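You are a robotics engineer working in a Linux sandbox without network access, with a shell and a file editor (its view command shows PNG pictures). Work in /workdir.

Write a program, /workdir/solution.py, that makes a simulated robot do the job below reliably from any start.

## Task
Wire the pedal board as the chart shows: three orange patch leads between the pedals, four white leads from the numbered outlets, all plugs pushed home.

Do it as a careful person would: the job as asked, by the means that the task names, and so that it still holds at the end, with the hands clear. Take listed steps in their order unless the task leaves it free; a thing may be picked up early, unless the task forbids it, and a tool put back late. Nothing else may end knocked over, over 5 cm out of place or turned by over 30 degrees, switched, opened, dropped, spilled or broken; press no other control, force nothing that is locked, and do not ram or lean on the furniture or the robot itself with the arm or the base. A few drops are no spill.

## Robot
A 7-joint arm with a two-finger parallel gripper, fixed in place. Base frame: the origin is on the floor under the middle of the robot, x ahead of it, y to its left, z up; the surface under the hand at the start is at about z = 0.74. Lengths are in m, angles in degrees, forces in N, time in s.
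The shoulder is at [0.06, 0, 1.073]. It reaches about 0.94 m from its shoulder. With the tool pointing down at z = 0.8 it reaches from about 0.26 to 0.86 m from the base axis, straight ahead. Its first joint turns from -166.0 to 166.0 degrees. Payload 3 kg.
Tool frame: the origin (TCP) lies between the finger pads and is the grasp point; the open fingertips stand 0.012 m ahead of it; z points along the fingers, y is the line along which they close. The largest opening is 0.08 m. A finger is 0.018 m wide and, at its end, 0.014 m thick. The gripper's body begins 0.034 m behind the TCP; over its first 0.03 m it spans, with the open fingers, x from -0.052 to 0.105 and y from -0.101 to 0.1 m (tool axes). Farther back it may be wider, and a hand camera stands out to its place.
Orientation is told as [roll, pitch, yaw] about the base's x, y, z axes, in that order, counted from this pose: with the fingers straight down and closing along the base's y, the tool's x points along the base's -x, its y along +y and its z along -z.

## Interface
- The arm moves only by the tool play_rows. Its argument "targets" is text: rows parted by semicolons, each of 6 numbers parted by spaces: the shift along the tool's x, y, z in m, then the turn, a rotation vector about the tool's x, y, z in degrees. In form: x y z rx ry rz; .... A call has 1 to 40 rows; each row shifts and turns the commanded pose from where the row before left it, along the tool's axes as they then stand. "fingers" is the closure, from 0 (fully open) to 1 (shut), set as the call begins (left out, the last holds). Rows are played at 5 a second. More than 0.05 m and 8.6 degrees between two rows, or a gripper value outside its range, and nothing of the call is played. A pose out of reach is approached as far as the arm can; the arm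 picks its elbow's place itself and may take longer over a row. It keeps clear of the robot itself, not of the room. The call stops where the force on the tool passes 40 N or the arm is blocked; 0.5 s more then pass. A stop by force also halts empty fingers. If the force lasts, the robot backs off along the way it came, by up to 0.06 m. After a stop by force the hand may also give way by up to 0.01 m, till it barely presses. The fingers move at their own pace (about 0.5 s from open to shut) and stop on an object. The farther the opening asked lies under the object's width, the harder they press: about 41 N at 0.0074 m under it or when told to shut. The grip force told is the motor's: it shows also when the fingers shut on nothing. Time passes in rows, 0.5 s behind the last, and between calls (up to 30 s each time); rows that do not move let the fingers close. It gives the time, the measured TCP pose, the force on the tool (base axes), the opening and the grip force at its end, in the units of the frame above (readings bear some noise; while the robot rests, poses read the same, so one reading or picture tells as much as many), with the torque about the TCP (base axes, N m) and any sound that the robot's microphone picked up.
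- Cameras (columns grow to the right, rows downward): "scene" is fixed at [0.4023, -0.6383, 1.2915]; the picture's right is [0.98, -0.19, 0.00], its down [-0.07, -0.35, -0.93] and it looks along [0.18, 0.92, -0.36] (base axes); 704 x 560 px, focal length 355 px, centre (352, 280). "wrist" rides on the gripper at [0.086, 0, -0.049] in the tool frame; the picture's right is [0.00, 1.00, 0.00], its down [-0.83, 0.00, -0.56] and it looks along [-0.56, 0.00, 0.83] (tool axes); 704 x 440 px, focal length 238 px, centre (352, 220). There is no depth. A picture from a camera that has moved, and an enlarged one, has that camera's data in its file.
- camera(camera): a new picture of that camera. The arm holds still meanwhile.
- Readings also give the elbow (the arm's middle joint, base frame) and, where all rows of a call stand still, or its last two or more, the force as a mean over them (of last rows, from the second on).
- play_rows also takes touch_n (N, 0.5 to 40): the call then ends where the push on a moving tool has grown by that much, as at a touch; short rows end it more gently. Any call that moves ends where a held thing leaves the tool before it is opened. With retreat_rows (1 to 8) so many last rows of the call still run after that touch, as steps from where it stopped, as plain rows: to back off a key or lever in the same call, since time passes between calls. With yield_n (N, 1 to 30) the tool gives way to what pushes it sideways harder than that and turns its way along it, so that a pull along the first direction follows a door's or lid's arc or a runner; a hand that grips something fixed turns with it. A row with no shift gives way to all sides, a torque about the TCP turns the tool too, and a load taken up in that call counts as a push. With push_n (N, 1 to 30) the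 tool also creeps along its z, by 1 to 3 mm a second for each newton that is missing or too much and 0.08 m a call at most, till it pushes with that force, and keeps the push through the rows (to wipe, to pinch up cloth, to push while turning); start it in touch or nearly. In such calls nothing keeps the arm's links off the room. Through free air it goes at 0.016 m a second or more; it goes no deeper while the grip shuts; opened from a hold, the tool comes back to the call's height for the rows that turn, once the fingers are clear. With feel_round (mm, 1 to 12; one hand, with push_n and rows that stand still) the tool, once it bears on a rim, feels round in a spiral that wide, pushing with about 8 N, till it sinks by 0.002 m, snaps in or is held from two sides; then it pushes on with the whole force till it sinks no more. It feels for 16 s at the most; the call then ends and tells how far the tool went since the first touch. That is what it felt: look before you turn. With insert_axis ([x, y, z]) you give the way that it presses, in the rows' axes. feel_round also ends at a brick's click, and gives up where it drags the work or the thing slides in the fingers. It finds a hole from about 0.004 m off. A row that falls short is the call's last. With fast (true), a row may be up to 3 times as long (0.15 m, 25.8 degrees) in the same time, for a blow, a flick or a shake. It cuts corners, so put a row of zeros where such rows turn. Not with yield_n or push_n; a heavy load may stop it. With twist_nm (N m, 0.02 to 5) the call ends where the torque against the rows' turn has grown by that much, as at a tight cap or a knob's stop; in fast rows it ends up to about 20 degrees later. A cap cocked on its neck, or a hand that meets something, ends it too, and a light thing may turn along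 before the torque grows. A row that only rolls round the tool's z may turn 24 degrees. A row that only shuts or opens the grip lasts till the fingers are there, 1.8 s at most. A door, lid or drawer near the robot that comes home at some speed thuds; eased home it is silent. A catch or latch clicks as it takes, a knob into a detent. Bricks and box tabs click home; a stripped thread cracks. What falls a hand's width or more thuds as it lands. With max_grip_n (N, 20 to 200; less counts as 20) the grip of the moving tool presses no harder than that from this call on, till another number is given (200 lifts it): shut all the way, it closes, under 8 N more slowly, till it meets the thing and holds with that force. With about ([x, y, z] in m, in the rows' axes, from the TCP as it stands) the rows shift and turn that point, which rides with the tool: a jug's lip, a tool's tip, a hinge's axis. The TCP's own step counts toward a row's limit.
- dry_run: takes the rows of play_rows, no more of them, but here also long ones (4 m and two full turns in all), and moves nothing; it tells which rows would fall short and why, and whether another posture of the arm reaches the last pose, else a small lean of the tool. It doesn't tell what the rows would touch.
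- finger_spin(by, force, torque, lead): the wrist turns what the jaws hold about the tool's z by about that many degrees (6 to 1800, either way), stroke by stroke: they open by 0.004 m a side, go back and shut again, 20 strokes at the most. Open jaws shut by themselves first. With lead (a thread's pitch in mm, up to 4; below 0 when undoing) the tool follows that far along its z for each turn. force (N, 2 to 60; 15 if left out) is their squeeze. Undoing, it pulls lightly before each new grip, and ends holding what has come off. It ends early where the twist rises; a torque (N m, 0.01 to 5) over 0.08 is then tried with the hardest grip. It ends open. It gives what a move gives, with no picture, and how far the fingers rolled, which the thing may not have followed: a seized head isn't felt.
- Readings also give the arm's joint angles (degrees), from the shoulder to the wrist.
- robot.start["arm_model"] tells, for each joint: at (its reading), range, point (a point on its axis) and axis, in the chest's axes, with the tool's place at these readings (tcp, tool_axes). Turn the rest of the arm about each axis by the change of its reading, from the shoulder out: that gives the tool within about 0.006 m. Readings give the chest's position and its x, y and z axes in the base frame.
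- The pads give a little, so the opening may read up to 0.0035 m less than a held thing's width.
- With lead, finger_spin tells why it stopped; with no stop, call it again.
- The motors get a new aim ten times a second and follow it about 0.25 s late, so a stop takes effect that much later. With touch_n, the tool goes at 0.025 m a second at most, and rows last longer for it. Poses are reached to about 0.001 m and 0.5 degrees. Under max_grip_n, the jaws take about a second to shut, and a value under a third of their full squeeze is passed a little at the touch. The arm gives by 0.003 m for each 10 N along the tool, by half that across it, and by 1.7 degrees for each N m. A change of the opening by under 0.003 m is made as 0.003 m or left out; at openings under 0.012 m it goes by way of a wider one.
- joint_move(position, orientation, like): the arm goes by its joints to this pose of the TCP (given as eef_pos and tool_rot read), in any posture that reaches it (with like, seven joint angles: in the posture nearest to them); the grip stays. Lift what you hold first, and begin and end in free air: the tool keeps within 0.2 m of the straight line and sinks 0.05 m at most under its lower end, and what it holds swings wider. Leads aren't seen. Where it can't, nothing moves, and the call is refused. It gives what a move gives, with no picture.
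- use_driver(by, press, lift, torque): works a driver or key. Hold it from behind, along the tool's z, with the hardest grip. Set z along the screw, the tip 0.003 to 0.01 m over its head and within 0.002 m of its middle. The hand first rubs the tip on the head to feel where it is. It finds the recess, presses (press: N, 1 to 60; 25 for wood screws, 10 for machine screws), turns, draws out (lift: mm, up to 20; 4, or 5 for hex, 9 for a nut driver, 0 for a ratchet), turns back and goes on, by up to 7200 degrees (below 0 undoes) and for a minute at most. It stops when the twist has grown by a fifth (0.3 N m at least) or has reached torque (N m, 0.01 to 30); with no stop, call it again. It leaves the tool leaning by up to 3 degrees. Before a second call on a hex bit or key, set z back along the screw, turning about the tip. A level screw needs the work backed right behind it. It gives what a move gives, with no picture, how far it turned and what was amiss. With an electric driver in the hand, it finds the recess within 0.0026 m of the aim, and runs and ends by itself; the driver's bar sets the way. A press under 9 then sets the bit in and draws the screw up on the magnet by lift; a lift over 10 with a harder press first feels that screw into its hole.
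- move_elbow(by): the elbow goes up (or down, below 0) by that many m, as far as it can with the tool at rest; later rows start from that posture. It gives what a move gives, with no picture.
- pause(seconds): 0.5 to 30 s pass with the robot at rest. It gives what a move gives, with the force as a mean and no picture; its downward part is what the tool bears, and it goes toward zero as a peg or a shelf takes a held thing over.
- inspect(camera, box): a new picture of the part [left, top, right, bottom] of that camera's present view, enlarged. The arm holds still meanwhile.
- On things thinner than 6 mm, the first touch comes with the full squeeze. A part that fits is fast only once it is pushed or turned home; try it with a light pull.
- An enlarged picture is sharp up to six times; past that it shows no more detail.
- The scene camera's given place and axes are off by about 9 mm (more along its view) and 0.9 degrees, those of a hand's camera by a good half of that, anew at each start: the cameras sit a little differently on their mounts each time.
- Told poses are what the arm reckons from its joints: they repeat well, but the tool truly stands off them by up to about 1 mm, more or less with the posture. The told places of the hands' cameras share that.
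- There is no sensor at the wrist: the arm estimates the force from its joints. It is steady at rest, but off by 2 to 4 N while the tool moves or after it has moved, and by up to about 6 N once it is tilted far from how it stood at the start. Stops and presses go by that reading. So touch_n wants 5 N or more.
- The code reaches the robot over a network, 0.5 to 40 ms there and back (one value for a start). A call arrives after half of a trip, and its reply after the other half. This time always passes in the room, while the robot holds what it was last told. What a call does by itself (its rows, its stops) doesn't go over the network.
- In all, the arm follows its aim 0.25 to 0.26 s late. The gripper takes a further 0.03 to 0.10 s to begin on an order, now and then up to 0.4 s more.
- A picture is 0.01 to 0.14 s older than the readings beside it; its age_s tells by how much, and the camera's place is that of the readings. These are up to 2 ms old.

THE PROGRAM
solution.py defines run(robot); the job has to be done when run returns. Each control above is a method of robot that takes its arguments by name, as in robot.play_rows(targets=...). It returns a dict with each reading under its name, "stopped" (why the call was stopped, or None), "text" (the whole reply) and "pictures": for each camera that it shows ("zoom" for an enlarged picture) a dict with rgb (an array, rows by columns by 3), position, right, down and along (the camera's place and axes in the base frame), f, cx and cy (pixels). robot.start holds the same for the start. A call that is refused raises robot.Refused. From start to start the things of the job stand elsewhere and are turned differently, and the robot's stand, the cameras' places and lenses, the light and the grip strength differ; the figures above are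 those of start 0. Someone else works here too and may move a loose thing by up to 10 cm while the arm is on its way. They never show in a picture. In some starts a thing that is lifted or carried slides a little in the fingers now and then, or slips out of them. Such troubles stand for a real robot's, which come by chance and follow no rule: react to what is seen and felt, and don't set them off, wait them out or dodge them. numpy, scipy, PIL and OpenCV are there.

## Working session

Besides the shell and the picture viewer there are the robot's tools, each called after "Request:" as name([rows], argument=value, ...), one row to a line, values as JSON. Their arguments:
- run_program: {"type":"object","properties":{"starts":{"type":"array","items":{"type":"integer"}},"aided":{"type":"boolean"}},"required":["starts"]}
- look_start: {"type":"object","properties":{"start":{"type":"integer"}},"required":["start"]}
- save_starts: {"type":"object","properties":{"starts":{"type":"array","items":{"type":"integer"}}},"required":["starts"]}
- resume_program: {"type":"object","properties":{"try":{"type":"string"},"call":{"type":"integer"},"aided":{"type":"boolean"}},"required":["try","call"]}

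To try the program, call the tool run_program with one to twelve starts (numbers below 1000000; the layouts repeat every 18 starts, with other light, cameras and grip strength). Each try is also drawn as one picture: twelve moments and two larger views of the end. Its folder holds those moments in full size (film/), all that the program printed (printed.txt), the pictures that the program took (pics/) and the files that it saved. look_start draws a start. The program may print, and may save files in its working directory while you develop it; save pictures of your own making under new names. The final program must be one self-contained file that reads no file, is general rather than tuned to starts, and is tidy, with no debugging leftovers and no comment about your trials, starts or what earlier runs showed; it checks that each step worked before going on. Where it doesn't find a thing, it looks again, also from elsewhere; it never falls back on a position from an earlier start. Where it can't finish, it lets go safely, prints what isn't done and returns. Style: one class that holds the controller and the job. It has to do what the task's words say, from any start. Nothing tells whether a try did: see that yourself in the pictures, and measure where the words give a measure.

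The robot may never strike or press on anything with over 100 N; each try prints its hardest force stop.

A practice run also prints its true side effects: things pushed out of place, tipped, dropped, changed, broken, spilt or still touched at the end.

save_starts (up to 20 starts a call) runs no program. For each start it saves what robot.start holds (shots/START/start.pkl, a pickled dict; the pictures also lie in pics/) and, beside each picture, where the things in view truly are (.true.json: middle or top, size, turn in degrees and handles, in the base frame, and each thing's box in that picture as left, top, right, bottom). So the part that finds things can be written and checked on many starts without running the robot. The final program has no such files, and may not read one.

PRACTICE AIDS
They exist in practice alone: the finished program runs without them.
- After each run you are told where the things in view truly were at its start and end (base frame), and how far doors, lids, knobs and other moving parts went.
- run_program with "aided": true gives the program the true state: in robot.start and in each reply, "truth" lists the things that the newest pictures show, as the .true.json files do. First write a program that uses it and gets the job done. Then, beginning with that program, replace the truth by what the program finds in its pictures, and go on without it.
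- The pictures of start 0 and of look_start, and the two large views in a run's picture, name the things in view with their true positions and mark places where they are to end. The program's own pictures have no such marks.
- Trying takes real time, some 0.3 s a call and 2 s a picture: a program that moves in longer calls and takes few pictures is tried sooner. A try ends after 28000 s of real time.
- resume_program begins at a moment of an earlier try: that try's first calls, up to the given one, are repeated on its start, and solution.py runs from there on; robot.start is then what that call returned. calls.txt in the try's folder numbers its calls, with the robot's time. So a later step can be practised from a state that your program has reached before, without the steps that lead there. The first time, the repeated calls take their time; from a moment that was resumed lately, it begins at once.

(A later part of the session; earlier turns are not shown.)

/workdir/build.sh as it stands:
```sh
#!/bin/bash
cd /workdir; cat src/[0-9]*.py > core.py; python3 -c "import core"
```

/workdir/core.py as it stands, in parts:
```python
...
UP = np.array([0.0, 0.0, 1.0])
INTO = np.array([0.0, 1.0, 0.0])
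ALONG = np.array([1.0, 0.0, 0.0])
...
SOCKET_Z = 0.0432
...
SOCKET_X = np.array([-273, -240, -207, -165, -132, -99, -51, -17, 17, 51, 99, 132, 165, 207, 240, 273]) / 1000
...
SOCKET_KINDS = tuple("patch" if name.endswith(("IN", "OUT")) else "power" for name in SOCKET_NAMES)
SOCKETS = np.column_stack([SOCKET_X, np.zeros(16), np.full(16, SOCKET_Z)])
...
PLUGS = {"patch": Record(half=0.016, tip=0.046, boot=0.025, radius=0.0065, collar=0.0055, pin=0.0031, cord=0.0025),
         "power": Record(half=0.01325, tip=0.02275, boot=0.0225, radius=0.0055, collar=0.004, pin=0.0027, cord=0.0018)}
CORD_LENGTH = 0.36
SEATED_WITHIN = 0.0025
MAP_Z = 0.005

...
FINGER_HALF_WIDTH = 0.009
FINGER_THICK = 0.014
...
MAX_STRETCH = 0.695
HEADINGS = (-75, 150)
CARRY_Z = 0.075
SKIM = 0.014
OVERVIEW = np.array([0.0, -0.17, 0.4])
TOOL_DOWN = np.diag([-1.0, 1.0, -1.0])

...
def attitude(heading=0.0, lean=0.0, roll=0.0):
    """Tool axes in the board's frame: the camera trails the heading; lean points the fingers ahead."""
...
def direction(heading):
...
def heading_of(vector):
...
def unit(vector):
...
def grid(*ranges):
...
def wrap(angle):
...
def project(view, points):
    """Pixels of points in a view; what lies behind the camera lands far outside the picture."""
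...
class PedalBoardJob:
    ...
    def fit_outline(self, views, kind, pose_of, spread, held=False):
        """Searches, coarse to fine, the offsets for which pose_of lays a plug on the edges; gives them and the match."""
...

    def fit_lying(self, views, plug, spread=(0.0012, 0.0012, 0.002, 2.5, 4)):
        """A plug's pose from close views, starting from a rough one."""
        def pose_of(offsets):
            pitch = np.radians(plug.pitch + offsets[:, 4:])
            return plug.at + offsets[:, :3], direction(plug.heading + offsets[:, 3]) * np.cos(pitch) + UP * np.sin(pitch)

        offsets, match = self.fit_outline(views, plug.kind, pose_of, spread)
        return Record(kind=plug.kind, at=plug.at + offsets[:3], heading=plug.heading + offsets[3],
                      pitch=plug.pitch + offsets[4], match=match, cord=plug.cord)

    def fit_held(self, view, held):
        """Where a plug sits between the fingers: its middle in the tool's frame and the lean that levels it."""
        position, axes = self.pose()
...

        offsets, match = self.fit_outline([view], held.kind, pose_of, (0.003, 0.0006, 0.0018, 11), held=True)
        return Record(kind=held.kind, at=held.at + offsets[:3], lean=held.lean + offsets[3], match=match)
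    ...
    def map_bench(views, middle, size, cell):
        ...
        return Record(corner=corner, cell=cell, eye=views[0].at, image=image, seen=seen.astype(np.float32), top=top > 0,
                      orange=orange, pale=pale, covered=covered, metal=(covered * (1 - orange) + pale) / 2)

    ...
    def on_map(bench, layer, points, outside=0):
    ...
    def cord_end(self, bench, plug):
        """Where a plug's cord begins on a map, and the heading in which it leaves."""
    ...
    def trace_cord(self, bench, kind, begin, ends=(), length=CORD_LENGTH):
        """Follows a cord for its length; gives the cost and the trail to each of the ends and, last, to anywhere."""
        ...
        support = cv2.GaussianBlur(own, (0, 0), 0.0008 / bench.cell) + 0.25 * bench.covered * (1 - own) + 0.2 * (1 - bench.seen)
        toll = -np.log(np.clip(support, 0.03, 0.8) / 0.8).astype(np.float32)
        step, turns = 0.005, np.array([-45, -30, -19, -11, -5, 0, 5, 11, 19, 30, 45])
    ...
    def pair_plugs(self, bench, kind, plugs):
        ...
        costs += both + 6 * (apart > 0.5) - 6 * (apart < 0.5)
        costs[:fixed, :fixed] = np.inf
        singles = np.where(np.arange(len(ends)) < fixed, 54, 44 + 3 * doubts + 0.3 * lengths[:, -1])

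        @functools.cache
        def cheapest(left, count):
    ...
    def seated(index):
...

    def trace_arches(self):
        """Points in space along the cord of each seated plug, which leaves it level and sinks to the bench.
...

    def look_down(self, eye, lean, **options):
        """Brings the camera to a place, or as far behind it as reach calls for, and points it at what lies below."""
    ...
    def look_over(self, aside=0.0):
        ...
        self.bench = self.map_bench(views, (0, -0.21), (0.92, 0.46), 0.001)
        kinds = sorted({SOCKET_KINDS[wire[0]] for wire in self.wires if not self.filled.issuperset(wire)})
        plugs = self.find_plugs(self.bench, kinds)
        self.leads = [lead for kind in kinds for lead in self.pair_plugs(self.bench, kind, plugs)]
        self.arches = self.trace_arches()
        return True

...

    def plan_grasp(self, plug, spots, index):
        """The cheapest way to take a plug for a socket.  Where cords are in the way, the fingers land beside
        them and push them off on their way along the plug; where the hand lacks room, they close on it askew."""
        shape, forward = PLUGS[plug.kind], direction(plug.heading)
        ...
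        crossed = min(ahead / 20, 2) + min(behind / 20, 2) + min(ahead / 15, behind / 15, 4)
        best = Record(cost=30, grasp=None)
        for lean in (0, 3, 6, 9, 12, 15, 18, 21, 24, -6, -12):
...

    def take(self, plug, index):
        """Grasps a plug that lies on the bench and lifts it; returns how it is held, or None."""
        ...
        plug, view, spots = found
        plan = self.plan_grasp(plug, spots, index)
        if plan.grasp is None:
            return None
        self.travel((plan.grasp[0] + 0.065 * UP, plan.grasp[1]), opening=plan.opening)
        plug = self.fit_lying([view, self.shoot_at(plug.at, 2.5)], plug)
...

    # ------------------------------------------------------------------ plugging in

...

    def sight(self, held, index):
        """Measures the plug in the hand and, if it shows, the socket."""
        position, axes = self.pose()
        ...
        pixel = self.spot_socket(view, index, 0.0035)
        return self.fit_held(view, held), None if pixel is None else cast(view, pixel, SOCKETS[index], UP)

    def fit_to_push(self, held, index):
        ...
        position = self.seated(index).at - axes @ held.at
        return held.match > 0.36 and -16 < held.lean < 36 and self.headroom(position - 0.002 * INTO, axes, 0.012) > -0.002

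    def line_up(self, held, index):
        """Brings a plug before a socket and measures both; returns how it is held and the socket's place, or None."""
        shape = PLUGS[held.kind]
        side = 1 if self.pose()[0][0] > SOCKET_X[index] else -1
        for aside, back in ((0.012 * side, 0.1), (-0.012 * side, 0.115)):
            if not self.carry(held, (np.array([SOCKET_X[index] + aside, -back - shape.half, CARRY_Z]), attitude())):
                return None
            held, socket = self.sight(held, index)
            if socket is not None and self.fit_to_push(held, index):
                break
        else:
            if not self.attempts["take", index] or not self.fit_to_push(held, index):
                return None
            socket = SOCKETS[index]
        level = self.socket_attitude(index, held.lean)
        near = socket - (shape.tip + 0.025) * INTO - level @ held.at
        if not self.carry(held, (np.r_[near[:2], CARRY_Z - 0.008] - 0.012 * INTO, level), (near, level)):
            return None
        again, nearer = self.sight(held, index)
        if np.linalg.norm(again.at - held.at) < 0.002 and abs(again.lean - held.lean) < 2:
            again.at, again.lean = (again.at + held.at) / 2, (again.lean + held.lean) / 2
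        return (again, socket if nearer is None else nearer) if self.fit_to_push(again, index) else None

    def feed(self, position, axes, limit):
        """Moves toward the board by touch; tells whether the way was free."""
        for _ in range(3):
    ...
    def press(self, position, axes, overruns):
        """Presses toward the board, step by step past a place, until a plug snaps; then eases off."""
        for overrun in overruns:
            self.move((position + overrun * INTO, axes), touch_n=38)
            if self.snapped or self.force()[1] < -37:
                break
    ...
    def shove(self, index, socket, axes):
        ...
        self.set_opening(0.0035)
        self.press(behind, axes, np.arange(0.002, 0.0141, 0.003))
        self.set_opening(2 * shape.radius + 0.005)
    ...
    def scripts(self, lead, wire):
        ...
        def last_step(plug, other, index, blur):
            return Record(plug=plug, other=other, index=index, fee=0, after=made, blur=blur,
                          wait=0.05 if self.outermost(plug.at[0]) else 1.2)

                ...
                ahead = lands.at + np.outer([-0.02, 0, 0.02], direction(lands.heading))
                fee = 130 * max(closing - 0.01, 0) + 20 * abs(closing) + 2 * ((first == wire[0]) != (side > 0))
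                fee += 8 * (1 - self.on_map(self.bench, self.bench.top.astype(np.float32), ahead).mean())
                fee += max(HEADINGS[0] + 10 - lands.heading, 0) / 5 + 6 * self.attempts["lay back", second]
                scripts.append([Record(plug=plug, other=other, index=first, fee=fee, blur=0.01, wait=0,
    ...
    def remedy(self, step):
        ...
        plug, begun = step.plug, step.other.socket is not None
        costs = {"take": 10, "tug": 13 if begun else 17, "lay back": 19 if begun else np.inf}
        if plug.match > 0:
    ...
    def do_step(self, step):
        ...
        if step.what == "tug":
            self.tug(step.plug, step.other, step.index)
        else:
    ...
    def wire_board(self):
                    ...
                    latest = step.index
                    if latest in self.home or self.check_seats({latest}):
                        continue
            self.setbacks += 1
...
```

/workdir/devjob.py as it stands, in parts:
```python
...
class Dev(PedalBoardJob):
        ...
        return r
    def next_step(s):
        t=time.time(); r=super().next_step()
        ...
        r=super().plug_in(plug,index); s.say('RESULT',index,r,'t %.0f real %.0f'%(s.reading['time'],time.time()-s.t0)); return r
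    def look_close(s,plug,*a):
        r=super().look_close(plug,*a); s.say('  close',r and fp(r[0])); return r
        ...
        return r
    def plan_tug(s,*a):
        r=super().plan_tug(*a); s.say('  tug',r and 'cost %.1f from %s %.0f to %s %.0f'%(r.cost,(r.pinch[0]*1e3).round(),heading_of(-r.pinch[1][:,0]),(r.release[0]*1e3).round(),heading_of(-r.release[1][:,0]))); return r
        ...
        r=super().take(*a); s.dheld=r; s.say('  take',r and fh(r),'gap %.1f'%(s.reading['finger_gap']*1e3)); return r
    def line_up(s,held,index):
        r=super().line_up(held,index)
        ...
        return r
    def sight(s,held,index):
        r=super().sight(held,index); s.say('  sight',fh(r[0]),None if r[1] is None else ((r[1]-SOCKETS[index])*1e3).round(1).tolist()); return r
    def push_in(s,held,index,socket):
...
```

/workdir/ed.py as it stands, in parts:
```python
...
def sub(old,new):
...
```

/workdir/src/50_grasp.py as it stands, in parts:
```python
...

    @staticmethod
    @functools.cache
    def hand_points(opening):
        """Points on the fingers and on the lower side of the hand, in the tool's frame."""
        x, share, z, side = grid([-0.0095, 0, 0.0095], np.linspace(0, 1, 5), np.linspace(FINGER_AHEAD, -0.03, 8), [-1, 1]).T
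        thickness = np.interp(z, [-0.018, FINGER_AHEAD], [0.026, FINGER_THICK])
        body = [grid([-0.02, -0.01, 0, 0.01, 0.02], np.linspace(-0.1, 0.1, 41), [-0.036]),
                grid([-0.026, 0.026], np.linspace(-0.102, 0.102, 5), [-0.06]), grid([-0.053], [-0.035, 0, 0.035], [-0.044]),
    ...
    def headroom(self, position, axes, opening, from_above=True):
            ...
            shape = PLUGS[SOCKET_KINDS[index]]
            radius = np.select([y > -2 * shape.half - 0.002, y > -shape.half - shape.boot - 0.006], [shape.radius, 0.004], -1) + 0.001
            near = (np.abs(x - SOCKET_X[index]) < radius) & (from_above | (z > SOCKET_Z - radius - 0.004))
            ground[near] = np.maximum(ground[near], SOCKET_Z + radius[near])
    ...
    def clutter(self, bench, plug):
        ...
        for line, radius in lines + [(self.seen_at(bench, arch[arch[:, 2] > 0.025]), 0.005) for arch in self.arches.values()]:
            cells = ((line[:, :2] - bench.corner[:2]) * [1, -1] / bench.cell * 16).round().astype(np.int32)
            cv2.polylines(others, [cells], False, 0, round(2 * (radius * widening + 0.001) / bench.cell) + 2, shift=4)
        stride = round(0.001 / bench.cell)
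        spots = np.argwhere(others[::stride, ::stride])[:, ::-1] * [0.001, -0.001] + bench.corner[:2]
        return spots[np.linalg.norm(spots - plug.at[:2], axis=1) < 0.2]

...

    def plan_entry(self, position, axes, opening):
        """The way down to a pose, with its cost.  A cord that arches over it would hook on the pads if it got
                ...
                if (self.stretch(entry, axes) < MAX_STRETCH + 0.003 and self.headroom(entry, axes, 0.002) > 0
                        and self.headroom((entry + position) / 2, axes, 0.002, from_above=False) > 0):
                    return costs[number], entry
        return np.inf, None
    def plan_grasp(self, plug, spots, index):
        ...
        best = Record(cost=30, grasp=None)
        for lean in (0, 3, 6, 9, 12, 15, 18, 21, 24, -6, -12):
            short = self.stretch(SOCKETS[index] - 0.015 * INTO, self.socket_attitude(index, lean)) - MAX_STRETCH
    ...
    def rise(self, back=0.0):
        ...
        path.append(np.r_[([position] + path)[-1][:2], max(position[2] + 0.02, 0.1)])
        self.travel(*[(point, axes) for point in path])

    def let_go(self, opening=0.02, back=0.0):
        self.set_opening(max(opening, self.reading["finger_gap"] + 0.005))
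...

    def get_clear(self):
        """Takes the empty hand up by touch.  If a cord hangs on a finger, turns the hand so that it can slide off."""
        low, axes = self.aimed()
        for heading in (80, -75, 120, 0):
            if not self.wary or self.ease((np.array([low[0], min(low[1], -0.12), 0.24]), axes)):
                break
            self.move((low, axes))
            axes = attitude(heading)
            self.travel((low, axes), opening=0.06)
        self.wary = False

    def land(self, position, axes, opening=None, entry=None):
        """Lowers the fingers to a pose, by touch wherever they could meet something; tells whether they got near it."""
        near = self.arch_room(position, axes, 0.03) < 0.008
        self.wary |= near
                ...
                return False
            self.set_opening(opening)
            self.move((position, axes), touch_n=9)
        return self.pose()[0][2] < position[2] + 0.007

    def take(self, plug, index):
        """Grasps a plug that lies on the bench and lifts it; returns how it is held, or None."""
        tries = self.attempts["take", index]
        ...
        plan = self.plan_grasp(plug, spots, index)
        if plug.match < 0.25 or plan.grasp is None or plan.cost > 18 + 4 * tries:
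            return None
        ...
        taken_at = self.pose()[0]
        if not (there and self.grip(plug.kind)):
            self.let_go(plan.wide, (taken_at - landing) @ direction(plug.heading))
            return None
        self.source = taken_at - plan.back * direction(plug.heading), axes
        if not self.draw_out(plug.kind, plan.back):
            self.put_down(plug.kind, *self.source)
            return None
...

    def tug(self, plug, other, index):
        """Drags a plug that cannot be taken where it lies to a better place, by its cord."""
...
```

```bash
cd /workdir && cat > tmp/heldfit.py <<'E'
import sys,re; sys.path.insert(0,'/workdir')
from off import *
def sights(pat):
    for d in sorted(glob.glob('/workdir/runs/'+pat)):
        run=os.path.basename(d); prev=None; kind=None; shot=None
        for l in open(d+'/log.txt'):
            m=re.match(r'STEP \w+ (..)',l)
            if m: kind={'pa':'patch','po':'power'}.get(m.group(1))
            m=re.match(r'    shot (\d+) sight',l)
            if m: shot=int(m.group(1))
            m=re.match(r'  (take|sight) held\((.*?),(.*?),(.*?) lean (\S+) m(.*?)\)',l)
            if m:
                h=Record(kind=kind,at=np.array([float(m.group(i)) for i in (2,3,4)])/1e3,lean=float(m.group(5)),match=float(m.group(6)))
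                if m.group(1)=='sight' and prev is not None and kind: yield run,shot,prev,h
                prev=h
if __name__=='__main__':
    for run,shot,prev,h in sights(sys.argv[1]):
        if abs(prev.lean-h.lean)>5 or np.linalg.norm(prev.at-h.at)>0.0025 or h.match<0.5:
            j,v=load(run,shot); r=j.fit_held(v,prev)
            print(run[-2:],shot,h.kind[:2],fh(prev),'->',fh(h),'now',fh(r))
E
python3 tmp/heldfit.py '01[17]_*'
```

```text
73 89 po held(-2.1,0.0,7.7 lean -0.4 m0.00) -> held(-4.8,0.4,7.8 lean 0.2 m0.62) now held(-4.8,0.4,7.9 lean 0.1 m0.62)
79 92 po held(-6.5,-0.0,14.7 lean 23.8 m0.00) -> held(-8.3,1.2,15.5 lean 24.7 m0.46) now held(-8.5,1.2,15.5 lean 24.7 m0.46)
79 93 po held(-8.3,1.2,15.5 lean 24.7 m0.46) -> held(-12.1,1.2,16.7 lean 19.4 m0.56) now held(-12.0,1.2,16.6 lean 19.4 m0.56)
79 118 pa held(-2.9,-0.0,6.8 lean -0.4 m0.00) -> held(-7.8,0.5,6.4 lean 5.8 m0.25) now held(-7.9,0.5,6.4 lean 5.8 m0.25)
79 119 pa held(-7.8,0.5,6.4 lean 5.8 m0.25) -> held(-11.0,0.7,4.5 lean 28.9 m0.22) now held(-12.7,0.8,5.3 lean 28.7 m0.22)
80 153 po held(-2.4,-0.0,10.3 lean 15.0 m0.67) -> held(-5.6,0.2,8.1 lean -0.0 m0.55) now held(-5.3,0.2,7.9 lean 0.1 m0.56)
80 160 po held(0.9,0.0,7.7 lean 19.7 m0.00) -> held(-1.8,0.4,2.5 lean 46.4 m0.60) now held(-1.9,0.4,2.5 lean 46.4 m0.60)
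82 76 pa held(-1.5,-0.0,5.8 lean 4.7 m0.00) -> held(-5.4,0.4,10.6 lean 2.6 m0.72) now held(-5.5,0.4,10.7 lean 2.6 m0.72)
83 20 po held(-8.4,-0.0,9.4 lean 5.8 m0.00) -> held(-10.7,0.9,11.2 lean 5.1 m0.55) now held(-10.6,0.9,11.2 lean 5.1 m0.55)
83 95 po held(-8.4,0.0,8.5 lean -1.2 m0.00) -> held(-8.5,0.6,9.7 lean -8.4 m0.47) now held(-8.5,0.6,9.7 lean -8.5 m0.47)
83 111 po held(-1.6,0.0,6.8 lean 7.4 m0.00) -> held(0.6,1.0,5.8 lean 7.7 m0.63) now held(0.6,1.0,5.7 lean 7.6 m0.63)
```

```bash
cd /workdir && cat > tmp/hf2.py <<'E'
import sys,re; sys.path.insert(0,'/workdir')
from off import *
ims=[]
def local(j,v,held,spread):
    position, axes = j.pose()
    view = Record(**{**vars(v), "at": (v.at - position) @ axes, "axes": axes.T @ v.axes})
    def pose_of(offsets):
        lean = np.radians(held.lean + offsets[:, 3])
        return held.at + offsets[:, :3], np.column_stack([-np.cos(lean), np.zeros_like(lean), np.sin(lean)])
    o,m=j.fit_outline([view], held.kind, pose_of, spread, held=True)
    return Record(kind=held.kind, at=held.at + o[:3], lean=held.lean + o[3], match=m)
for run,shot,hs in (('017_start80',152,[(-2.4,0,10.3,15)]),('017_start80',153,[(-2.4,0,10.3,15),(-5.6,.2,8.1,0)]),('017_start79',92,[(-6.5,0,14.7,23.8)]),('017_start79',93,[(-8.3,1.2,15.5,24.7),(-12.1,1.2,16.7,19.4)])):
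    j,v=load(run,shot)
    for h in hs:
        h=Record(kind='power',at=np.array(h[:3])/1e3,lean=h[3]); r=local(j,v,h,(0.0007,0.0004,0.0005,2)); print(shot,fh(h),fh(r))
        im=v.rgb.copy(); p,a=held_pose(j,r); draw_plug(j,v,im,'power',p,a,True); ims.append(crop(im,project(v,p),220,300))
mont([cv2.resize(i,None,fx=1.05,fy=1.05) for i in ims],'/workdir/tmp/a.png',6)
E
python3 tmp/hf2.py
```

```text
152 held(-2.4,0.0,10.3 lean 15.0 m0.00) held(-2.4,-0.0,10.3 lean 15.0 m0.67)
153 held(-2.4,0.0,10.3 lean 15.0 m0.00) held(-2.5,0.3,10.3 lean 15.0 m0.58)
153 held(-5.6,0.2,8.1 lean 0.0 m0.00) held(-5.6,0.2,8.1 lean -0.0 m0.56)
92 held(-6.5,0.0,14.7 lean 23.8 m0.00) held(-7.2,1.1,14.8 lean 24.8 m0.45)
93 held(-8.3,1.2,15.5 lean 24.7 m0.00) held(-9.5,1.5,14.9 lean 21.2 m0.52)
93 held(-12.1,1.2,16.7 lean 19.4 m0.00) held(-12.2,1.2,16.8 lean 19.4 m0.56)
```

View /workdir/tmp/a.png

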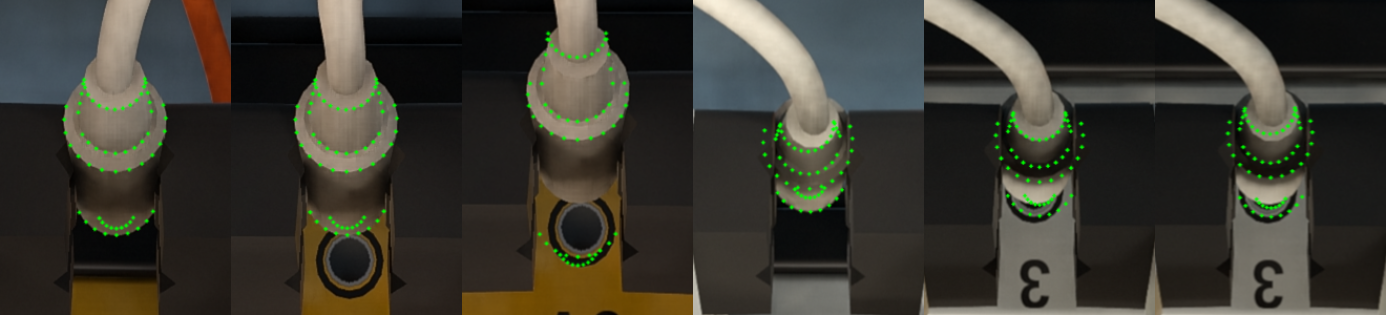

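```bash
cd /workdir && rm -rf tmp/src_v5 && cp -r src tmp/src_v5 && cat ed.py && cat > tmp/e1.py <<'E'
import sys; sys.path.insert(0,'/workdir')
from ed import *
# ---- fits
sub('''    def fit_lying(self, views, plug, spread=(0.0012, 0.0012, 0.002, 2.5, 4)):
        """A plug's pose from close views, starting from a rough one."""
        def pose_of(offsets):
            pitch = np.radians(plug.pitch + offsets[:, 4:])
            return plug.at + offsets[:, :3], direction(plug.heading + offsets[:, 3]) * np.cos(pitch) + UP * np.sin(pitch)

        offsets, match = self.fit_outline(views, plug.kind, pose_of, spread)
        return Record(kind=plug.kind, at=plug.at + offsets[:3], heading=plug.heading + offsets[3],
                      pitch=plug.pitch + offsets[4], match=match, cord=plug.cord)

    def fit_held(self, view, held):
''','''    def fit_lying(self, views, plug):
        """A plug's pose from close views, starting from a rough one in the first.  Cords may raise it or tip it."""
        sight = views[0].at - plug.at

        def pose_of(offsets):
            pitch = np.radians(offsets[:, 4:])
            places = plug.at + offsets[:, :3] @ [ALONG, INTO, sight / sight[2]]
            return places, direction(plug.heading + offsets[:, 3]) * np.cos(pitch) + UP * np.sin(pitch)

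        offsets, match = self.fit_outline(views, plug.kind, pose_of, (0.0012, 0.0012, 0.002, 2.5, 4))
        if match < 0.45:
            raised, better = self.fit_outline(views, plug.kind, pose_of, (0.002, 0.002, 0.007, 5, 18))
            if better > match + 0.05:
                offsets, match = raised, better
        return Record(kind=plug.kind, at=pose_of(offsets[None])[0][0], heading=plug.heading + offsets[3], pitch=offsets[4],
                      match=match, cord=plug.cord)

    def fit_held(self, view, held, spread):
''')
sub('pose_of, (0.003, 0.0006, 0.0018, 11), held=True)','pose_of, spread, held=True)')
# ---- tracing
sub('''orange=orange, pale=pale, covered=covered, metal=(covered * (1 - orange) + pale) / 2)''',
    '''orange=orange, pale=pale, covered=covered, metal=(covered * (1 - orange) + pale) / 2,
                      wired={kind: np.zeros_like(pale) for kind in PLUGS})''')
sub('''    @staticmethod
    def seen_at(bench, point):''','''    @staticmethod
    def draw_on_map(bench, layer, line, value, width):
        cells = ((line[:, :2] - bench.corner[:2]) * [1, -1] / bench.cell * 16).round().astype(np.int32)
        cv2.polylines(layer, [cells], False, value, round(width / bench.cell), shift=4)

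    @staticmethod
    def seen_at(bench, point):''')
sub('''toll = -np.log(np.clip(support, 0.03, 0.8) / 0.8).astype(np.float32)''','''toll = 0.6 * bench.wired[kind] - np.log(np.clip(support, 0.03, 0.8) / 0.8).astype(np.float32)''')
sub('''        costs[:fixed, :fixed] = np.inf
        singles = np.where(np.arange(len(ends)) < fixed, 54, 44 + 3 * doubts + 0.3 * lengths[:, -1])''',
'''        costs[:fixed, :fixed] = np.inf
        costs[np.linalg.norm(starts[:, None, :2] - starts[:, :2], axis=2) > CORD_LENGTH] = np.inf
        singles = np.where(np.arange(len(ends)) < fixed, np.minimum(40 + 0.6 * lengths[:, -1], 56),
                           44 + 3 * doubts + 0.3 * lengths[:, -1])''')
between('    def trace_arches(self):','    def look_down(','''    def trace_wires(self):
        """The trails of the finished wires from each of their sockets.  Marks them on the map, and notes those
        whose cord is seen to run from the one socket to the other."""
        bench, trails = self.bench, {}
        traces = {wire: self.trace_cord(bench, SOCKET_KINDS[wire[0]], self.cord_end(bench, self.seated(wire[0])),
                                        [self.cord_end(bench, self.seated(wire[1]))], 1.05 * CORD_LENGTH)[0]
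                  for wire in filter(self.filled.issuperset, self.wires)}
        for wire, trace in traces.items():
            trails.update(zip(wire, (trace.trail[:39], trace.trail[::-1][:39])))
            if trace.cost < 40:
                self.traced.add(wire)
                self.draw_on_map(bench, bench.wired[SOCKET_KINDS[wire[0]]], trace.trail, 1, 0.006)
        return trails

    def arch(self, trail):
        """Points in space along the trail of a seated plug's cord, which leaves it level and sinks to the bench."""
        heights = np.maximum(SOCKET_Z - 0.00085 * np.arange(len(trail)), MAP_Z)[:, None]
        share = (heights - MAP_Z) / (self.bench.eye[2] - MAP_Z)
        return np.hstack([trail[:, :2] + share * (self.bench.eye[:2] - trail[:, :2]), heights])

''')
sub('''        kinds = sorted({SOCKET_KINDS[wire[0]] for wire in self.wires if not self.filled.issuperset(wire)})
''','''        trails = self.trace_wires()
        kinds = sorted({SOCKET_KINDS[wire[0]] for wire in self.wires if not self.filled.issuperset(wire)})
''')
sub('''        self.arches = self.trace_arches()
''','''        trails.update({end.socket: end.cord[:40] for lead in self.leads for end in lead.ends if end.socket is not None})
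        self.arches = {index: self.arch(trail) for index, trail in trails.items()}
''')
sub('''            cells = ((line[:, :2] - bench.corner[:2]) * [1, -1] / bench.cell * 16).round().astype(np.int32)
            cv2.polylines(others, [cells], False, 0, round(2 * (radius * widening + 0.001) / bench.cell) + 2, shift=4)
''','''            self.draw_on_map(bench, others, line, 0, 2 * (radius * widening + 0.001 + bench.cell))
''')
sub('return spots[np.linalg.norm(spots - plug.at[:2], axis=1) < 0.2]','return spots[np.linalg.norm(spots - plug.at[:2], axis=1) < 0.3]')
# ---- stiff cord behind the boots, taut loops
sub('''            radius = np.select([y > -2 * shape.half - 0.002, y > -shape.half - shape.boot - 0.006], [shape.radius, 0.004], -1) + 0.001
''','''            radius = np.select([y > -2 * shape.half - 0.002, y > -shape.half - shape.boot - STIFF_CORD],
                               [shape.radius + 0.001, 0.005], -1)
''')
sub('''CORD_LENGTH = 0.36
''','''CORD_LENGTH = 0.36
STIFF_CORD = 0.018
''')
sub('''    def plan_entry(self, position, axes, opening):''','''    def strains_wire(self, start, position, axes, opening):
        """Whether fingers that come down inside the loop of a finished wire would pull it tight at a later pose."""
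        x, y = direction(heading_of(-axes[:, 0]))[:2]
        corners = position[:2] + grid([-1, 1], [-1, 1]) * [FINGER_HALF_WIDTH, opening / 2 + FINGER_THICK] @ [[x, y], [y, -x]]
        for one, other in filter(self.filled.issuperset, self.wires):
            loop = np.float32(np.vstack([self.arches[one], self.arches[other][::-1]])[:, :2])
            if cv2.pointPolygonTest(loop, tuple(start[:2]), True) > -0.003:
                hull = cv2.convexHull(np.float32(np.vstack([corners, loop[[0, -1]]])))
                if cv2.arcLength(hull, True) - np.linalg.norm(loop[0] - loop[-1]) > CORD_LENGTH - 0.02:
                    return True
        return False

    def plan_entry(self, position, axes, opening):''')
sub('''                        and self.headroom((entry + position) / 2, axes, 0.002, from_above=False) > 0):''',
'''                        and self.headroom((entry + position) / 2, axes, 0.002, from_above=False) > 0
                        and not self.strains_wire(entry, position, axes, opening)):''')
between('''        for lean in (0, 3, 6, 9, 12, 15, 18, 21, 24, -6, -12):''','''    def look_close(''','''        for lean in (0, 3, 6, 9, 12, 15, 18, 21, 24, -6, -12, -18):
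            short = self.stretch(SOCKETS[index] - 0.015 * INTO, self.socket_attitude(index, lean - plug.pitch)) - MAX_STRETCH
            for cost, along, place, heading, opening in ways:
                cost += crossed + ((lean - plug.pitch) / 15) ** 2 + max(short, 0) * 400
                if cost >= best.cost or not LEANS[0] + 3 < lean - plug.pitch < LEANS[1] - 3:
                    break
                if not HEADINGS[0] <= heading <= HEADINGS[1]:
                    continue
                grasp, landing = self.grasp_pose(plug, along, heading, lean), self.grasp_pose(plug, place, heading, lean)
                if self.stretch(*grasp) > MAX_STRETCH + 0.003 or self.headroom(*grasp, max(wide, opening), from_above=False) <= 0:
                    continue
                extra, entry = self.plan_entry(*landing, opening)
                start = landing[0] if entry is None else entry
                back = shape.tip + 0.005 if ahead > 8 or place < along - 0.004 else 0.012
                if cost + extra < best.cost and not self.strains_wire(start, grasp[0] - back * forward, grasp[1], wide - 0.008):
                    best = Record(cost=cost + extra, lean=lean, grasp=grasp, landing=landing, entry=entry, opening=opening,
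                                  wide=wide, back=back)
        return best

''')
sub('''HEADINGS = (-75, 150)
''','''HEADINGS = (-75, 150)
LEANS = (-16, 36)
''')
sub('-16 < held.lean < 36','LEANS[0] < held.lean < LEANS[1]')
sub('plan.cost > 18 + 4 * tries','plan.cost > 9 + 2 * (tries + self.attempts["tug", index])')
# ---- getting out again
sub('''        self.travel(*[(point, axes) for point in path])

    def let_go''','''        self.ease(*[(point, axes) for point in path])

    def let_go''')
between('    def get_clear(self):','    def land(','''    def get_clear(self):
        """Takes the empty hand up by touch.  If a cord hangs on a finger, gives it slack and turns the hand so
        that it can slide off."""
        low, axes = self.aimed()
        for heading, opening in ((0, 0.002), (80, 0.06), (-75, 0.06), (120, 0.06), (0, 0.06)):
            if not self.wary or self.ease((np.array([low[0], min(low[1], -0.12), 0.24]), axes)):
                break
            low = np.array([low[0], max(low[1], -0.11), 0.1])
            self.move((low, axes))
            axes = attitude(heading)
            self.travel((low, axes), opening=opening)
        self.wary = False

''')
sub('''            self.set_opening(opening)
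            self.move((position, axes), touch_n=9)
''','''            self.set_opening(opening)
            if self.reading["finger_gap"] < opening - 0.003:
                self.set_opening(0.002)
                return False
            self.move((position, axes), touch_n=9)
''')
sub('''        if not (there and self.grip(plug.kind)):
            self.let_go(plan.wide, (taken_at - landing) @ direction(plug.heading))
            return None
''','''        if not (there and self.grip(plug.kind)):
            if there:
                self.set_opening(plan.wide)
            self.rise((taken_at - landing) @ direction(plug.heading))
            return None
''')
# ---- tug
between('    def plan_tug(','    def tug(','''    def plan_pinches(self, plug, spots):
        """The places along a plug's cord where the fingers can pinch it, each in its cheapest way."""
        for number, (x, y, heading) in list(enumerate(plug.cord))[:36:2]:
            point, ways = np.array([x, y, 0.0]), []
            crossings = min(self.area_in(spots, point, heading, -0.03, 0.03, 0.008) / 40, 2)
            for skew, lean in itertools.product((0, -25, 25), (0, 12, 24)):
                facing = wrap(heading + skew + (180 if abs(wrap(heading + skew - 15)) > 90 else 0))
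                ways.append((self.area_under(spots, point, facing, PINCH) / 5 + abs(skew) / 20 + lean / 15, facing, lean))
            for cost, facing, lean in sorted(ways):
                pose = self.standing(point, facing, lean)
                extra, entry = self.plan_entry(*pose, PINCH) if self.stretch(*pose) < MAX_STRETCH else (np.inf, None)
                if extra < 5:
                    yield Record(cost=cost + extra + crossings, run=0.005 * number, point=point, heading=heading + 180,
                                 facing=facing, lean=lean, pose=pose, entry=entry)
                    break

    def plan_tug(self, plug, other):
        """Where to pinch a plug's cord and where to drag it, so that the plug comes to lie in the open."""
        shape, spots = PLUGS[plug.kind], self.clutter(self.bench, plug)
        jitter, plans = np.random.default_rng(self.setbacks), []
        for pinch in self.plan_pinches(plug, spots):
            for way, distance in itertools.product(range(90, 271, 22), (0.04, 0.06, 0.08, 0.11)):
                goal = pinch.point + distance * direction(way)
                heading = heading_of(plug.at - goal)
                laid = goal + (pinch.run + shape.boot) * direction(heading)
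                moved = (plug.at - laid) @ direction(heading)
                taut = other.socket is not None and (
                    np.linalg.norm(goal - other.at + shape.boot * INTO) > CORD_LENGTH - pinch.run - 0.04)
                if taut or moved < 0.025 or goal[1] < -0.33 or not self.on_top(laid + grid([-0.02, 0.02], [-0.05, 0], [0])).all():
                    continue
                cost = pinch.cost + 12 * pinch.run + 10 * distance + 25 * max(laid[1] + 0.22, 0) + jitter.random()
                cost += min(self.area_in(spots, laid, heading, -0.025, shape.tip, 0.03) / 60, 5) + max(abs(heading - 15) - 50, 0) / 10
                cost += self.area_in(spots, pinch.point, way, 0.01, distance + 0.01, 0.018) / 50
                facing = np.clip(pinch.facing + np.clip(wrap(heading - pinch.heading), -45, 45), HEADINGS[0], 105)
                plans.append(Record(cost=cost, pinch=pinch.pose, entry=pinch.entry, release=self.standing(goal, facing, pinch.lean)))
        for plan in sorted(plans, key=lambda plan: plan.cost):
            start = plan.pinch[0] if plan.entry is None else plan.entry
            if self.headroom(*plan.release, PINCH) > 0 and not self.strains_wire(start, *plan.release, PINCH):
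                return plan
        return None

''')
between('    def tug(','    # ------------------------------------------------------------------ plugging in','''    def tug(self, plug, other):
        """Drags a plug that cannot be taken where it lies to a better place, by its cord."""
        plan = self.plan_tug(plug, other)
        if plan is None:
            return
        position, axes = plan.pinch
        self.travel((position + 0.12 * UP, axes), (position + 0.06 * UP, axes), opening=PINCH)
        if self.land(position, axes, PINCH, plan.entry):
            self.set_opening(2 * PLUGS[plug.kind].cord - 0.0012)
            goal, turned = plan.release
            if self.move((position + 0.01 * UP, axes), (goal + 0.01 * UP, turned), touch_n=7):
                self.move((goal + 0.004 * UP, turned))
            self.set_opening(PINCH)
        self.wary = True
        self.rise()

''') if False else None
E
sed -i '/^between(.    def tug(/,$d' tmp/e1.py && python3 tmp/e1.py && python3 - <<'E'
p='/workdir/src/50_grasp.py'; s=open(p).read(); i=s.index('    def tug(')
s=s[:i]+'''    def tug(self, plug, other):
        """Drags a plug that cannot be taken where it lies to a better place, by its cord."""
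        plan = self.plan_tug(plug, other)
        if plan is None:
            return
        position, axes = plan.pinch
        self.travel((position + 0.12 * UP, axes), (position + 0.06 * UP, axes), opening=PINCH)
        if self.land(position, axes, PINCH, plan.entry):
            self.set_opening(2 * PLUGS[plug.kind].cord - 0.0012)
            goal, turned = plan.release
            if self.move((position + 0.01 * UP, axes), (goal + 0.01 * UP, turned), touch_n=7):
                self.move((goal + 0.004 * UP, turned))
            self.set_opening(PINCH)
        self.wary = True
        self.rise()

'''
open(p,'w').write(s)
E
cat > tmp/e2.py <<'E'
import sys; sys.path.insert(0,'/workdir')
from ed import *
sub('SKIM = 0.014\n','SKIM = 0.014\nPINCH = 0.014\n')
sub('''    @staticmethod
    def draw_on_map(''','''    def on_top(self, points):
        """Which of some points lie over the bench."""
        return self.on_map(self.bench, self.bench.top.view(np.uint8), points) > 0

    @staticmethod
    def draw_on_map(''')
sub('''fee += 8 * (1 - self.on_map(self.bench, self.bench.top.astype(np.float32), ahead).mean())''','''fee += 8 * (1 - self.on_top(ahead).mean())''')
sub('self.tug(step.plug, step.other, step.index)','self.tug(step.plug, step.other)')
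sub('''    def sight(self, held, index):
        """Measures the plug in the hand and, if it shows, the socket."""''','''    def sight(self, held, index, spread):
        """Measures the plug in the hand, near where it is thought to be, and the socket if it shows."""''')
sub('return self.fit_held(view, held), None','return self.fit_held(view, held, spread), None')
between('    def line_up(','    def feed(','''    def line_up(self, held, index):
        """Brings a plug before a socket and measures both, from afar and again from near.  Returns how it is
        held and the socket's place, or None."""
        shape = PLUGS[held.kind]
        side = 1 if self.pose()[0][0] > SOCKET_X[index] else -1
        for look, (aside, back) in enumerate(((0.012 * side, 0.1), (-0.012 * side, 0.115), (0.02 * side, 0.11))):
            if not self.carry(held, (np.array([SOCKET_X[index] + aside, -back - shape.half, CARRY_Z]), attitude())):
                return None
            held, socket = self.sight(held, index, (0.003, 0.0006, 0.0018, 11))
            if not self.fit_to_push(held, index) or (socket is None and look < 2):
                continue
            socket = SOCKETS[index] if socket is None else socket
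            level = self.socket_attitude(index, held.lean)
            near = socket - max(shape.tip + 0.025, 0.058) * INTO - level @ held.at
            if not self.carry(held, (np.r_[near[:2], CARRY_Z - 0.008] - 0.012 * INTO, level), (near, level)):
                return None
            again, nearer = self.sight(held, index, (0.0012, 0.0005, 0.0008, 3))
            if np.linalg.norm(again.at - held.at) < 0.002 and abs(again.lean - held.lean) < 3 and again.match > 0.7 * held.match:
                held.at, held.lean = (again.at + held.at) / 2, (again.lean + held.lean) / 2
                return held, socket if nearer is None else nearer
            position, axes = self.aimed()
            self.carry(held, (np.r_[position[:2], CARRY_Z - 0.008] - 0.012 * INTO, axes))
        return None

''')
# ---- planner
sub('''fee = 130 * max(closing - 0.01, 0) + 20 * abs(closing) + 2 * ((first == wire[0]) != (side > 0))
''','''fee = 130 * max(closing - 0.01, 0) + 20 * abs(closing)
                fee += (2 + 20 * np.ptp(SOCKET_X[list(wire)])) * ((first == wire[0]) != (side > 0))
''')
sub('wait=0.05 if self.outermost(plug.at[0]) else 1.2','wait=0.3 if self.outermost(plug.at[0]) else 2.5')
between('        costs = {"take": 10,','    def next_step(','''        take = 6.5
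        if plug.match > 0:
            take = self.plan_grasp(plug, self.clutter(self.bench, plug), step.index).cost + 20 * max(0.65 - plug.match, 0)
        ways = (("take", take, 4), ("tug", 7, 2), ("lay back", 14 if begun else np.inf, 6))
        return min((cost + rise * self.attempts[what, step.index], what) for what, cost, rise in ways)

''')
E
python3 tmp/e2.py && ./build.sh && python3 - <<'E'
import re
p='/workdir/devjob.py'; s=open(p).read()
s=s.replace("def sight(s,held,index):\n        r=super().sight(held,index)","def sight(s,held,index,*a):\n        r=super().sight(held,index,*a)")
open(p,'w').write(s)
E
cat tmp/plan2.py
```

```text
import glob
def _find(text):
    hits=[p for p in sorted(glob.glob('/workdir/src/[0-9]*.py')) if text in open(p).read()]
    if len(hits)!=1: print('!! MISMATCH',len(hits),repr(text[:70])); return None
    return hits[0]
def sub(old,new):
    p=_find(old)
    if p: s=open(p).read(); open(p,'w').write(s.replace(old,new))
def between(a,b,new):
    p=_find(a)
    if not p: return
    s=open(p).read(); i=s.index(a); j=s.find(b,i+1) if b else len(s)
    if j<0: print('!! NO END',repr(b)); return
    open(p,'w').write(s[:i]+new+s[j:])
import sys,re,time; sys.path.insert(0,'/workdir')
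from off import *
from overs import overs
def prep(run,n):
    V=[load(run,i)[1] for i in (n,n+1,n+2)]; j=load(run,n)[0]
    if not j.filled: j.filled=set(j.home)
    j.bench=j.map_bench(V,(0,-0.21),(0.92,0.46),0.001)
    kinds=sorted({SOCKET_KINDS[w[0]] for w in j.wires if not j.filled.issuperset(w)})
    P=j.find_plugs(j.bench,kinds); j.plugs=P
    j.leads=[l for k in kinds for l in j.pair_plugs(j.bench,k,P)]
    j.arches=j.trace_arches()
    return j
def picture(j,st=None):
    im=show(j.bench,[e for l in j.leads for e in l.ends if e.socket is None],txt=False)
    px=lambda p: tuple(int(round(t)) for t in (p[:2]-j.bench.corner[:2])*[1,-1]/j.bench.cell)
    for a in j.arches.values():
        for p in a: cv2.circle(im,px(p),1,(0,0,255),-1)
    if st is not None and st.what=='take' and st.plug.match>0:
        g=j.plan_grasp(st.plug,j.clutter(j.bench,st.plug),st.index)
        if g.grasp:
            for pos,op,c in ((g.landing[0],g.opening,(255,255,0)),)+(((g.entry,0.002,(255,0,0)),) if g.entry is not None else ()):
                R=g.grasp[1]; f=unit(-R[:,0]*[1,1,0]); s=np.cross(f,UP)
                cv2.polylines(im,[np.array([px(pos+a*0.009*f+b*(op/2+0.014)*s) for a,b in ((1,1),(1,-1),(-1,-1),(-1,1))])],True,c,1)
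    return im
if __name__=='__main__':
  ims=[]
  for a in sys.argv[3:]:
    run,ks=a.split(':'); O=overs(run)
    for k in eval('['+ks+']'):
        t0=time.time(); j=prep(run,O[k]); t=time.time(); st=j.next_step()
        txt='%s #%d '%(run[9:],k)+('%s %s>%d %.1f'%(st.what,fp(st.plug),st.index,st.cost) if st else 'none')
        print(txt,'cpu %.1f %.1f'%(t-t0,time.time()-t))
        im=picture(j,st)[:340,110:810]; cv2.putText(im,txt,(4,330),0,0.6,(255,255,0),2)
        ims.append(cv2.resize(im,None,fx=float(sys.argv[1]),fy=float(sys.argv[1]),interpolation=cv2.INTER_AREA))
  mont(ims,'/workdir/tmp/a.png',int(sys.argv[2]))
```

```bash
cd /workdir && ./build.sh && python3 -c "import core" && grep -c "strains_wire\|plan_pinches\|trace_wires" core.py && python3 - <<'E'
p='/workdir/tmp/plan2.py'; s=open(p).read()
s=s.replace("    kinds=sorted(","    trails=j.trace_wires()\n    kinds=sorted(")
s=s.replace("    j.arches=j.trace_arches()\n","    trails.update({e.socket:e.cord[:40] for l in j.leads for e in l.ends if e.socket is not None}); j.arches={i:j.arch(t) for i,t in trails.items()}\n")
s=s.replace("    return im\nif __name__","""    if st is not None and st.what=='tug':
        for p in st.plug.cord[:36]: cv2.circle(im,px(p),1,(0,255,0),-1)
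        g=j.plan_tug(st.plug,st.other)
        if g:
            for (pos,R),c in ((g.pinch,(255,255,0)),(g.release,(0,255,255)))+((((g.entry,g.pinch[1]),(255,0,0)),) if g.entry is not None else ()):
                f=unit(-R[:,0]*[1,1,0]); s=np.cross(f,UP); op=0.002 if c==(255,0,0) else PINCH
                cv2.polylines(im,[np.array([px(pos+a*0.009*f+b*(op/2+0.014)*s) for a,b in ((1,1),(1,-1),(-1,-1),(-1,1))])],True,c,1)
        else: cv2.putText(im,'NO TUG',(400,300),0,0.8,(255,0,0),2)
    return im
if __name__""")
s=s.replace("j=prep(run,O[k]); t=time.time();","j=prep(run,O[k]); j.attempts.clear() if os.environ.get('FRESH') else None; t=time.time();")
open(p,'w').write(s)
E
FRESH=1 python3 tmp/plan2.py 0.66 3 017_start77:8,9 017_start79:12,14,16,20,21,22 017_start80:15,16,23,25
```

```text
8
77 #8 take pa(116,-188,6.5|-9 m0.75)>10 6.4 cpu 4.1 32.2
77 #9 tug pa(115,-151,6.5|-4 m0.83)>10 7.0 cpu 5.1 50.9
79 #12 take pa(-119,-121,6.5|4 m0.00)>2 6.5 cpu 5.4 3.9
79 #14 tug pa(-128,-119,6.5|-14 m0.84)>2 7.0 cpu 6.2 2.4
79 #16 take pa(-124,-125,6.5|-13 m0.81)>2 6.1 cpu 5.4 3.0
79 #20 take pa(-139,-138,6.5|-4 m0.80)>2 4.0 cpu 5.9 0.5
79 #21 tug pa(-136,-114,6.5|5 m0.71)>2 7.0 cpu 6.0 45.4
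79 #22 take pa(-143,-141,6.5|-6 m0.76)>2 5.6 cpu 3.9 5.4
80 #15 take po(-299,-80,5.5|63 m0.00)>4 6.5 cpu 3.1 0.0
80 #16 take po(-308,-79,5.5|67 m0.00)>4 6.5 cpu 3.7 0.1
80 #23 take po(-143,-89,5.5|-67 m1.00)>4 5.4 cpu 3.8 2.7
80 #25 take po(-156,-89,5.5|-54 m0.92)>4 5.6 cpu 3.4 4.5
```

View /workdir/tmp/a.png

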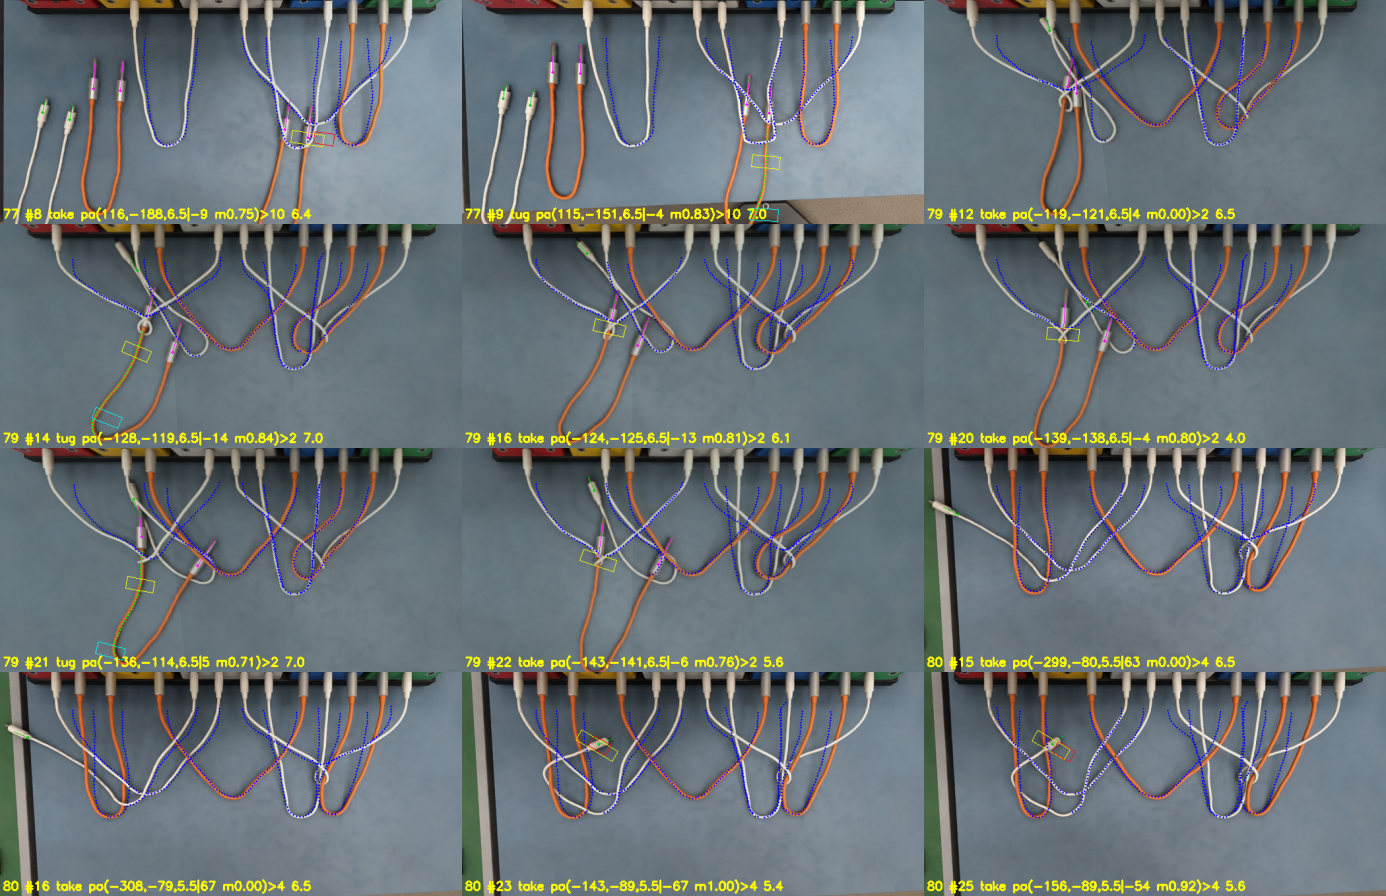

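```bash
cd /workdir && cat > tmp/e3.py <<'E'
import sys; sys.path.insert(0,'/workdir')
from ed import *
sub('''    def plan_grasp(self, plug, spots, index):
        """The cheapest way to take a plug for a socket.  Where cords are in the way, the fingers land beside
        them and push them off on their way along the plug; where the hand lacks room, they close on it askew."""''',
'''    def plan_grasp(self, plug, spots, index, limit):
        """The cheapest way under a limit to take a plug for a socket.  Where cords are in the way, the fingers land
        beside them and push them off on their way along the plug; where the hand lacks room, they close askew."""''')
sub('best = Record(cost=30, grasp=None)','best = Record(cost=limit, grasp=None)')
sub('''        plan = self.plan_grasp(plug, spots, index)
        if plan.grasp is None:
            return None
''','''        limit = self.grasp_limit(index)
        plan = self.plan_grasp(plug, spots, index, limit + 2)
        if plan.grasp is None:
            return None
''')
sub('''        plan = self.plan_grasp(plug, spots, index)
        if plug.match < 0.25 or plan.grasp is None or plan.cost > 9 + 2 * (tries + self.attempts["tug", index]):
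''','''        plan = self.plan_grasp(plug, spots, index, limit)
        if plug.match < 0.25 or plan.grasp is None:
''')
sub('''    def take(self, plug, index):''','''    def grasp_limit(self, index):
        """The cost up to which a grasp for a socket is tried; it grows as easier ways fail."""
        return 8 + 2 * min(self.attempts["take", index] + self.attempts["tug", index], 5)

    def take(self, plug, index):''')
sub('''            take = self.plan_grasp(plug, self.clutter(self.bench, plug), step.index).cost + 20 * max(0.65 - plug.match, 0)
        ways = (("take", take, 4), ("tug", 7, 2),''','''            plan = self.plan_grasp(plug, self.clutter(self.bench, plug), step.index, self.grasp_limit(step.index))
            take = plan.cost + 20 * max(0.65 - plug.match, 0) + 8 * (plan.grasp is None)
        ways = (("take", take, 4), ("tug", 7 if begun else 5.5, 2),''')
# follow the plug sideways while pressing; aim a second shove from where the plug now is
sub('''        """Presses toward the board, step by step past a place, until a plug snaps; then eases off."""
        for overrun in overruns:
            self.move((position + overrun * INTO, axes), touch_n=38)
''','''        """Presses toward the board, step by step past a place, until a plug snaps; then eases off.  The hand
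        follows the plug sideways, so that it doesn't bind."""
        for overrun in overruns:
            position = np.r_[self.pose()[0][0], position[1:]]
            self.move((position + overrun * INTO, axes), touch_n=38)
''')
sub('''        self.press(behind, axes, np.arange(0.002, 0.0141, 0.003))''','''        self.press(behind + max(0.002 - socket[1] - out, 0) * INTO, axes, np.arange(0.002, 0.0141, 0.003))''')
sub('''                    if latest in self.home or self.check_seats({latest}):
''','''                    if latest in self.home or (self.look_over() and self.check_seats({latest})):
''')
E
sed -i 's/behind + max(0.002 - socket\[1\] - out, 0) \* INTO/behind + max(0.002 - socket[1] - out, 0) * INTO/' tmp/e3.py && python3 tmp/e3.py && ./build.sh && sed -i 's/j.clutter(j.bench,st.plug),st.index)/j.clutter(j.bench,st.plug),st.index,12)/' tmp/plan2.py && sed -n '/def shove/,/def push_in/p' core.py
cat > tmp/fl.py <<'E'
import sys; sys.path.insert(0,'/workdir')
from off import *
ims=[]
for run,a,b,pl in (('017_start80',158,159,(-142,-91,-58)),('017_start80',166,167,(-153,-92,-40)),('017_start77',74,75,(80,-139,-7))):
    j,v0=load(run,a); _,v1=load(run,b); kind='patch' if '77' in run else 'power'
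    p=j.fit_lying([v0,v1],Record(kind=kind,at=np.array([pl[0],pl[1],PLUGS[kind].radius*1e3])/1e3,heading=float(pl[2]),pitch=0.,cord=None)); print(fp(p))
    for v in (v0,v1):
        im=v.rgb.copy(); draw_plug(j,v,im,kind,p.at,axis_of(p)); ims.append(crop(im,project(v,p.at),220,220))
mont(ims,'/workdir/tmp/a.png',6)
E
python3 tmp/fl.py
```

```text
    def shove(self, index, socket, axes):
        """With the fingers loosely round a plug in its socket, grips its boot and presses its body from behind.
        Tells whether there is a plug."""
        shape = PLUGS[SOCKET_KINDS[index]]
        behind = socket - 2 * shape.half * INTO - axes @ [-FINGER_HALF_WIDTH, 0, 0.007]
        behind[1] -= 0.005 * max(axes[1, 2], 0)
        self.travel((behind - 0.008 * INTO, axes))
        out = self.fit_seated(self.shoot_at(socket - 0.015 * INTO, 3.2), index)
        if out is None:
            return False
        self.move((behind - (socket[1] + out + 0.004) * INTO, axes))
        self.set_opening(0.0035)
        self.press(behind + max(0.002 - socket[1] - out, 0) * INTO, axes, np.arange(0.002, 0.0141, 0.003))
        self.set_opening(2 * shape.radius + 0.005)
        return True

    def push_in(self, held, index, socket):
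po(-140,-90,13.3|-54,-35 m0.64)
po(-153,-90,16.0|-41,-48 m0.71)
pa(80,-139,5.9|-7,1 m0.38)
```

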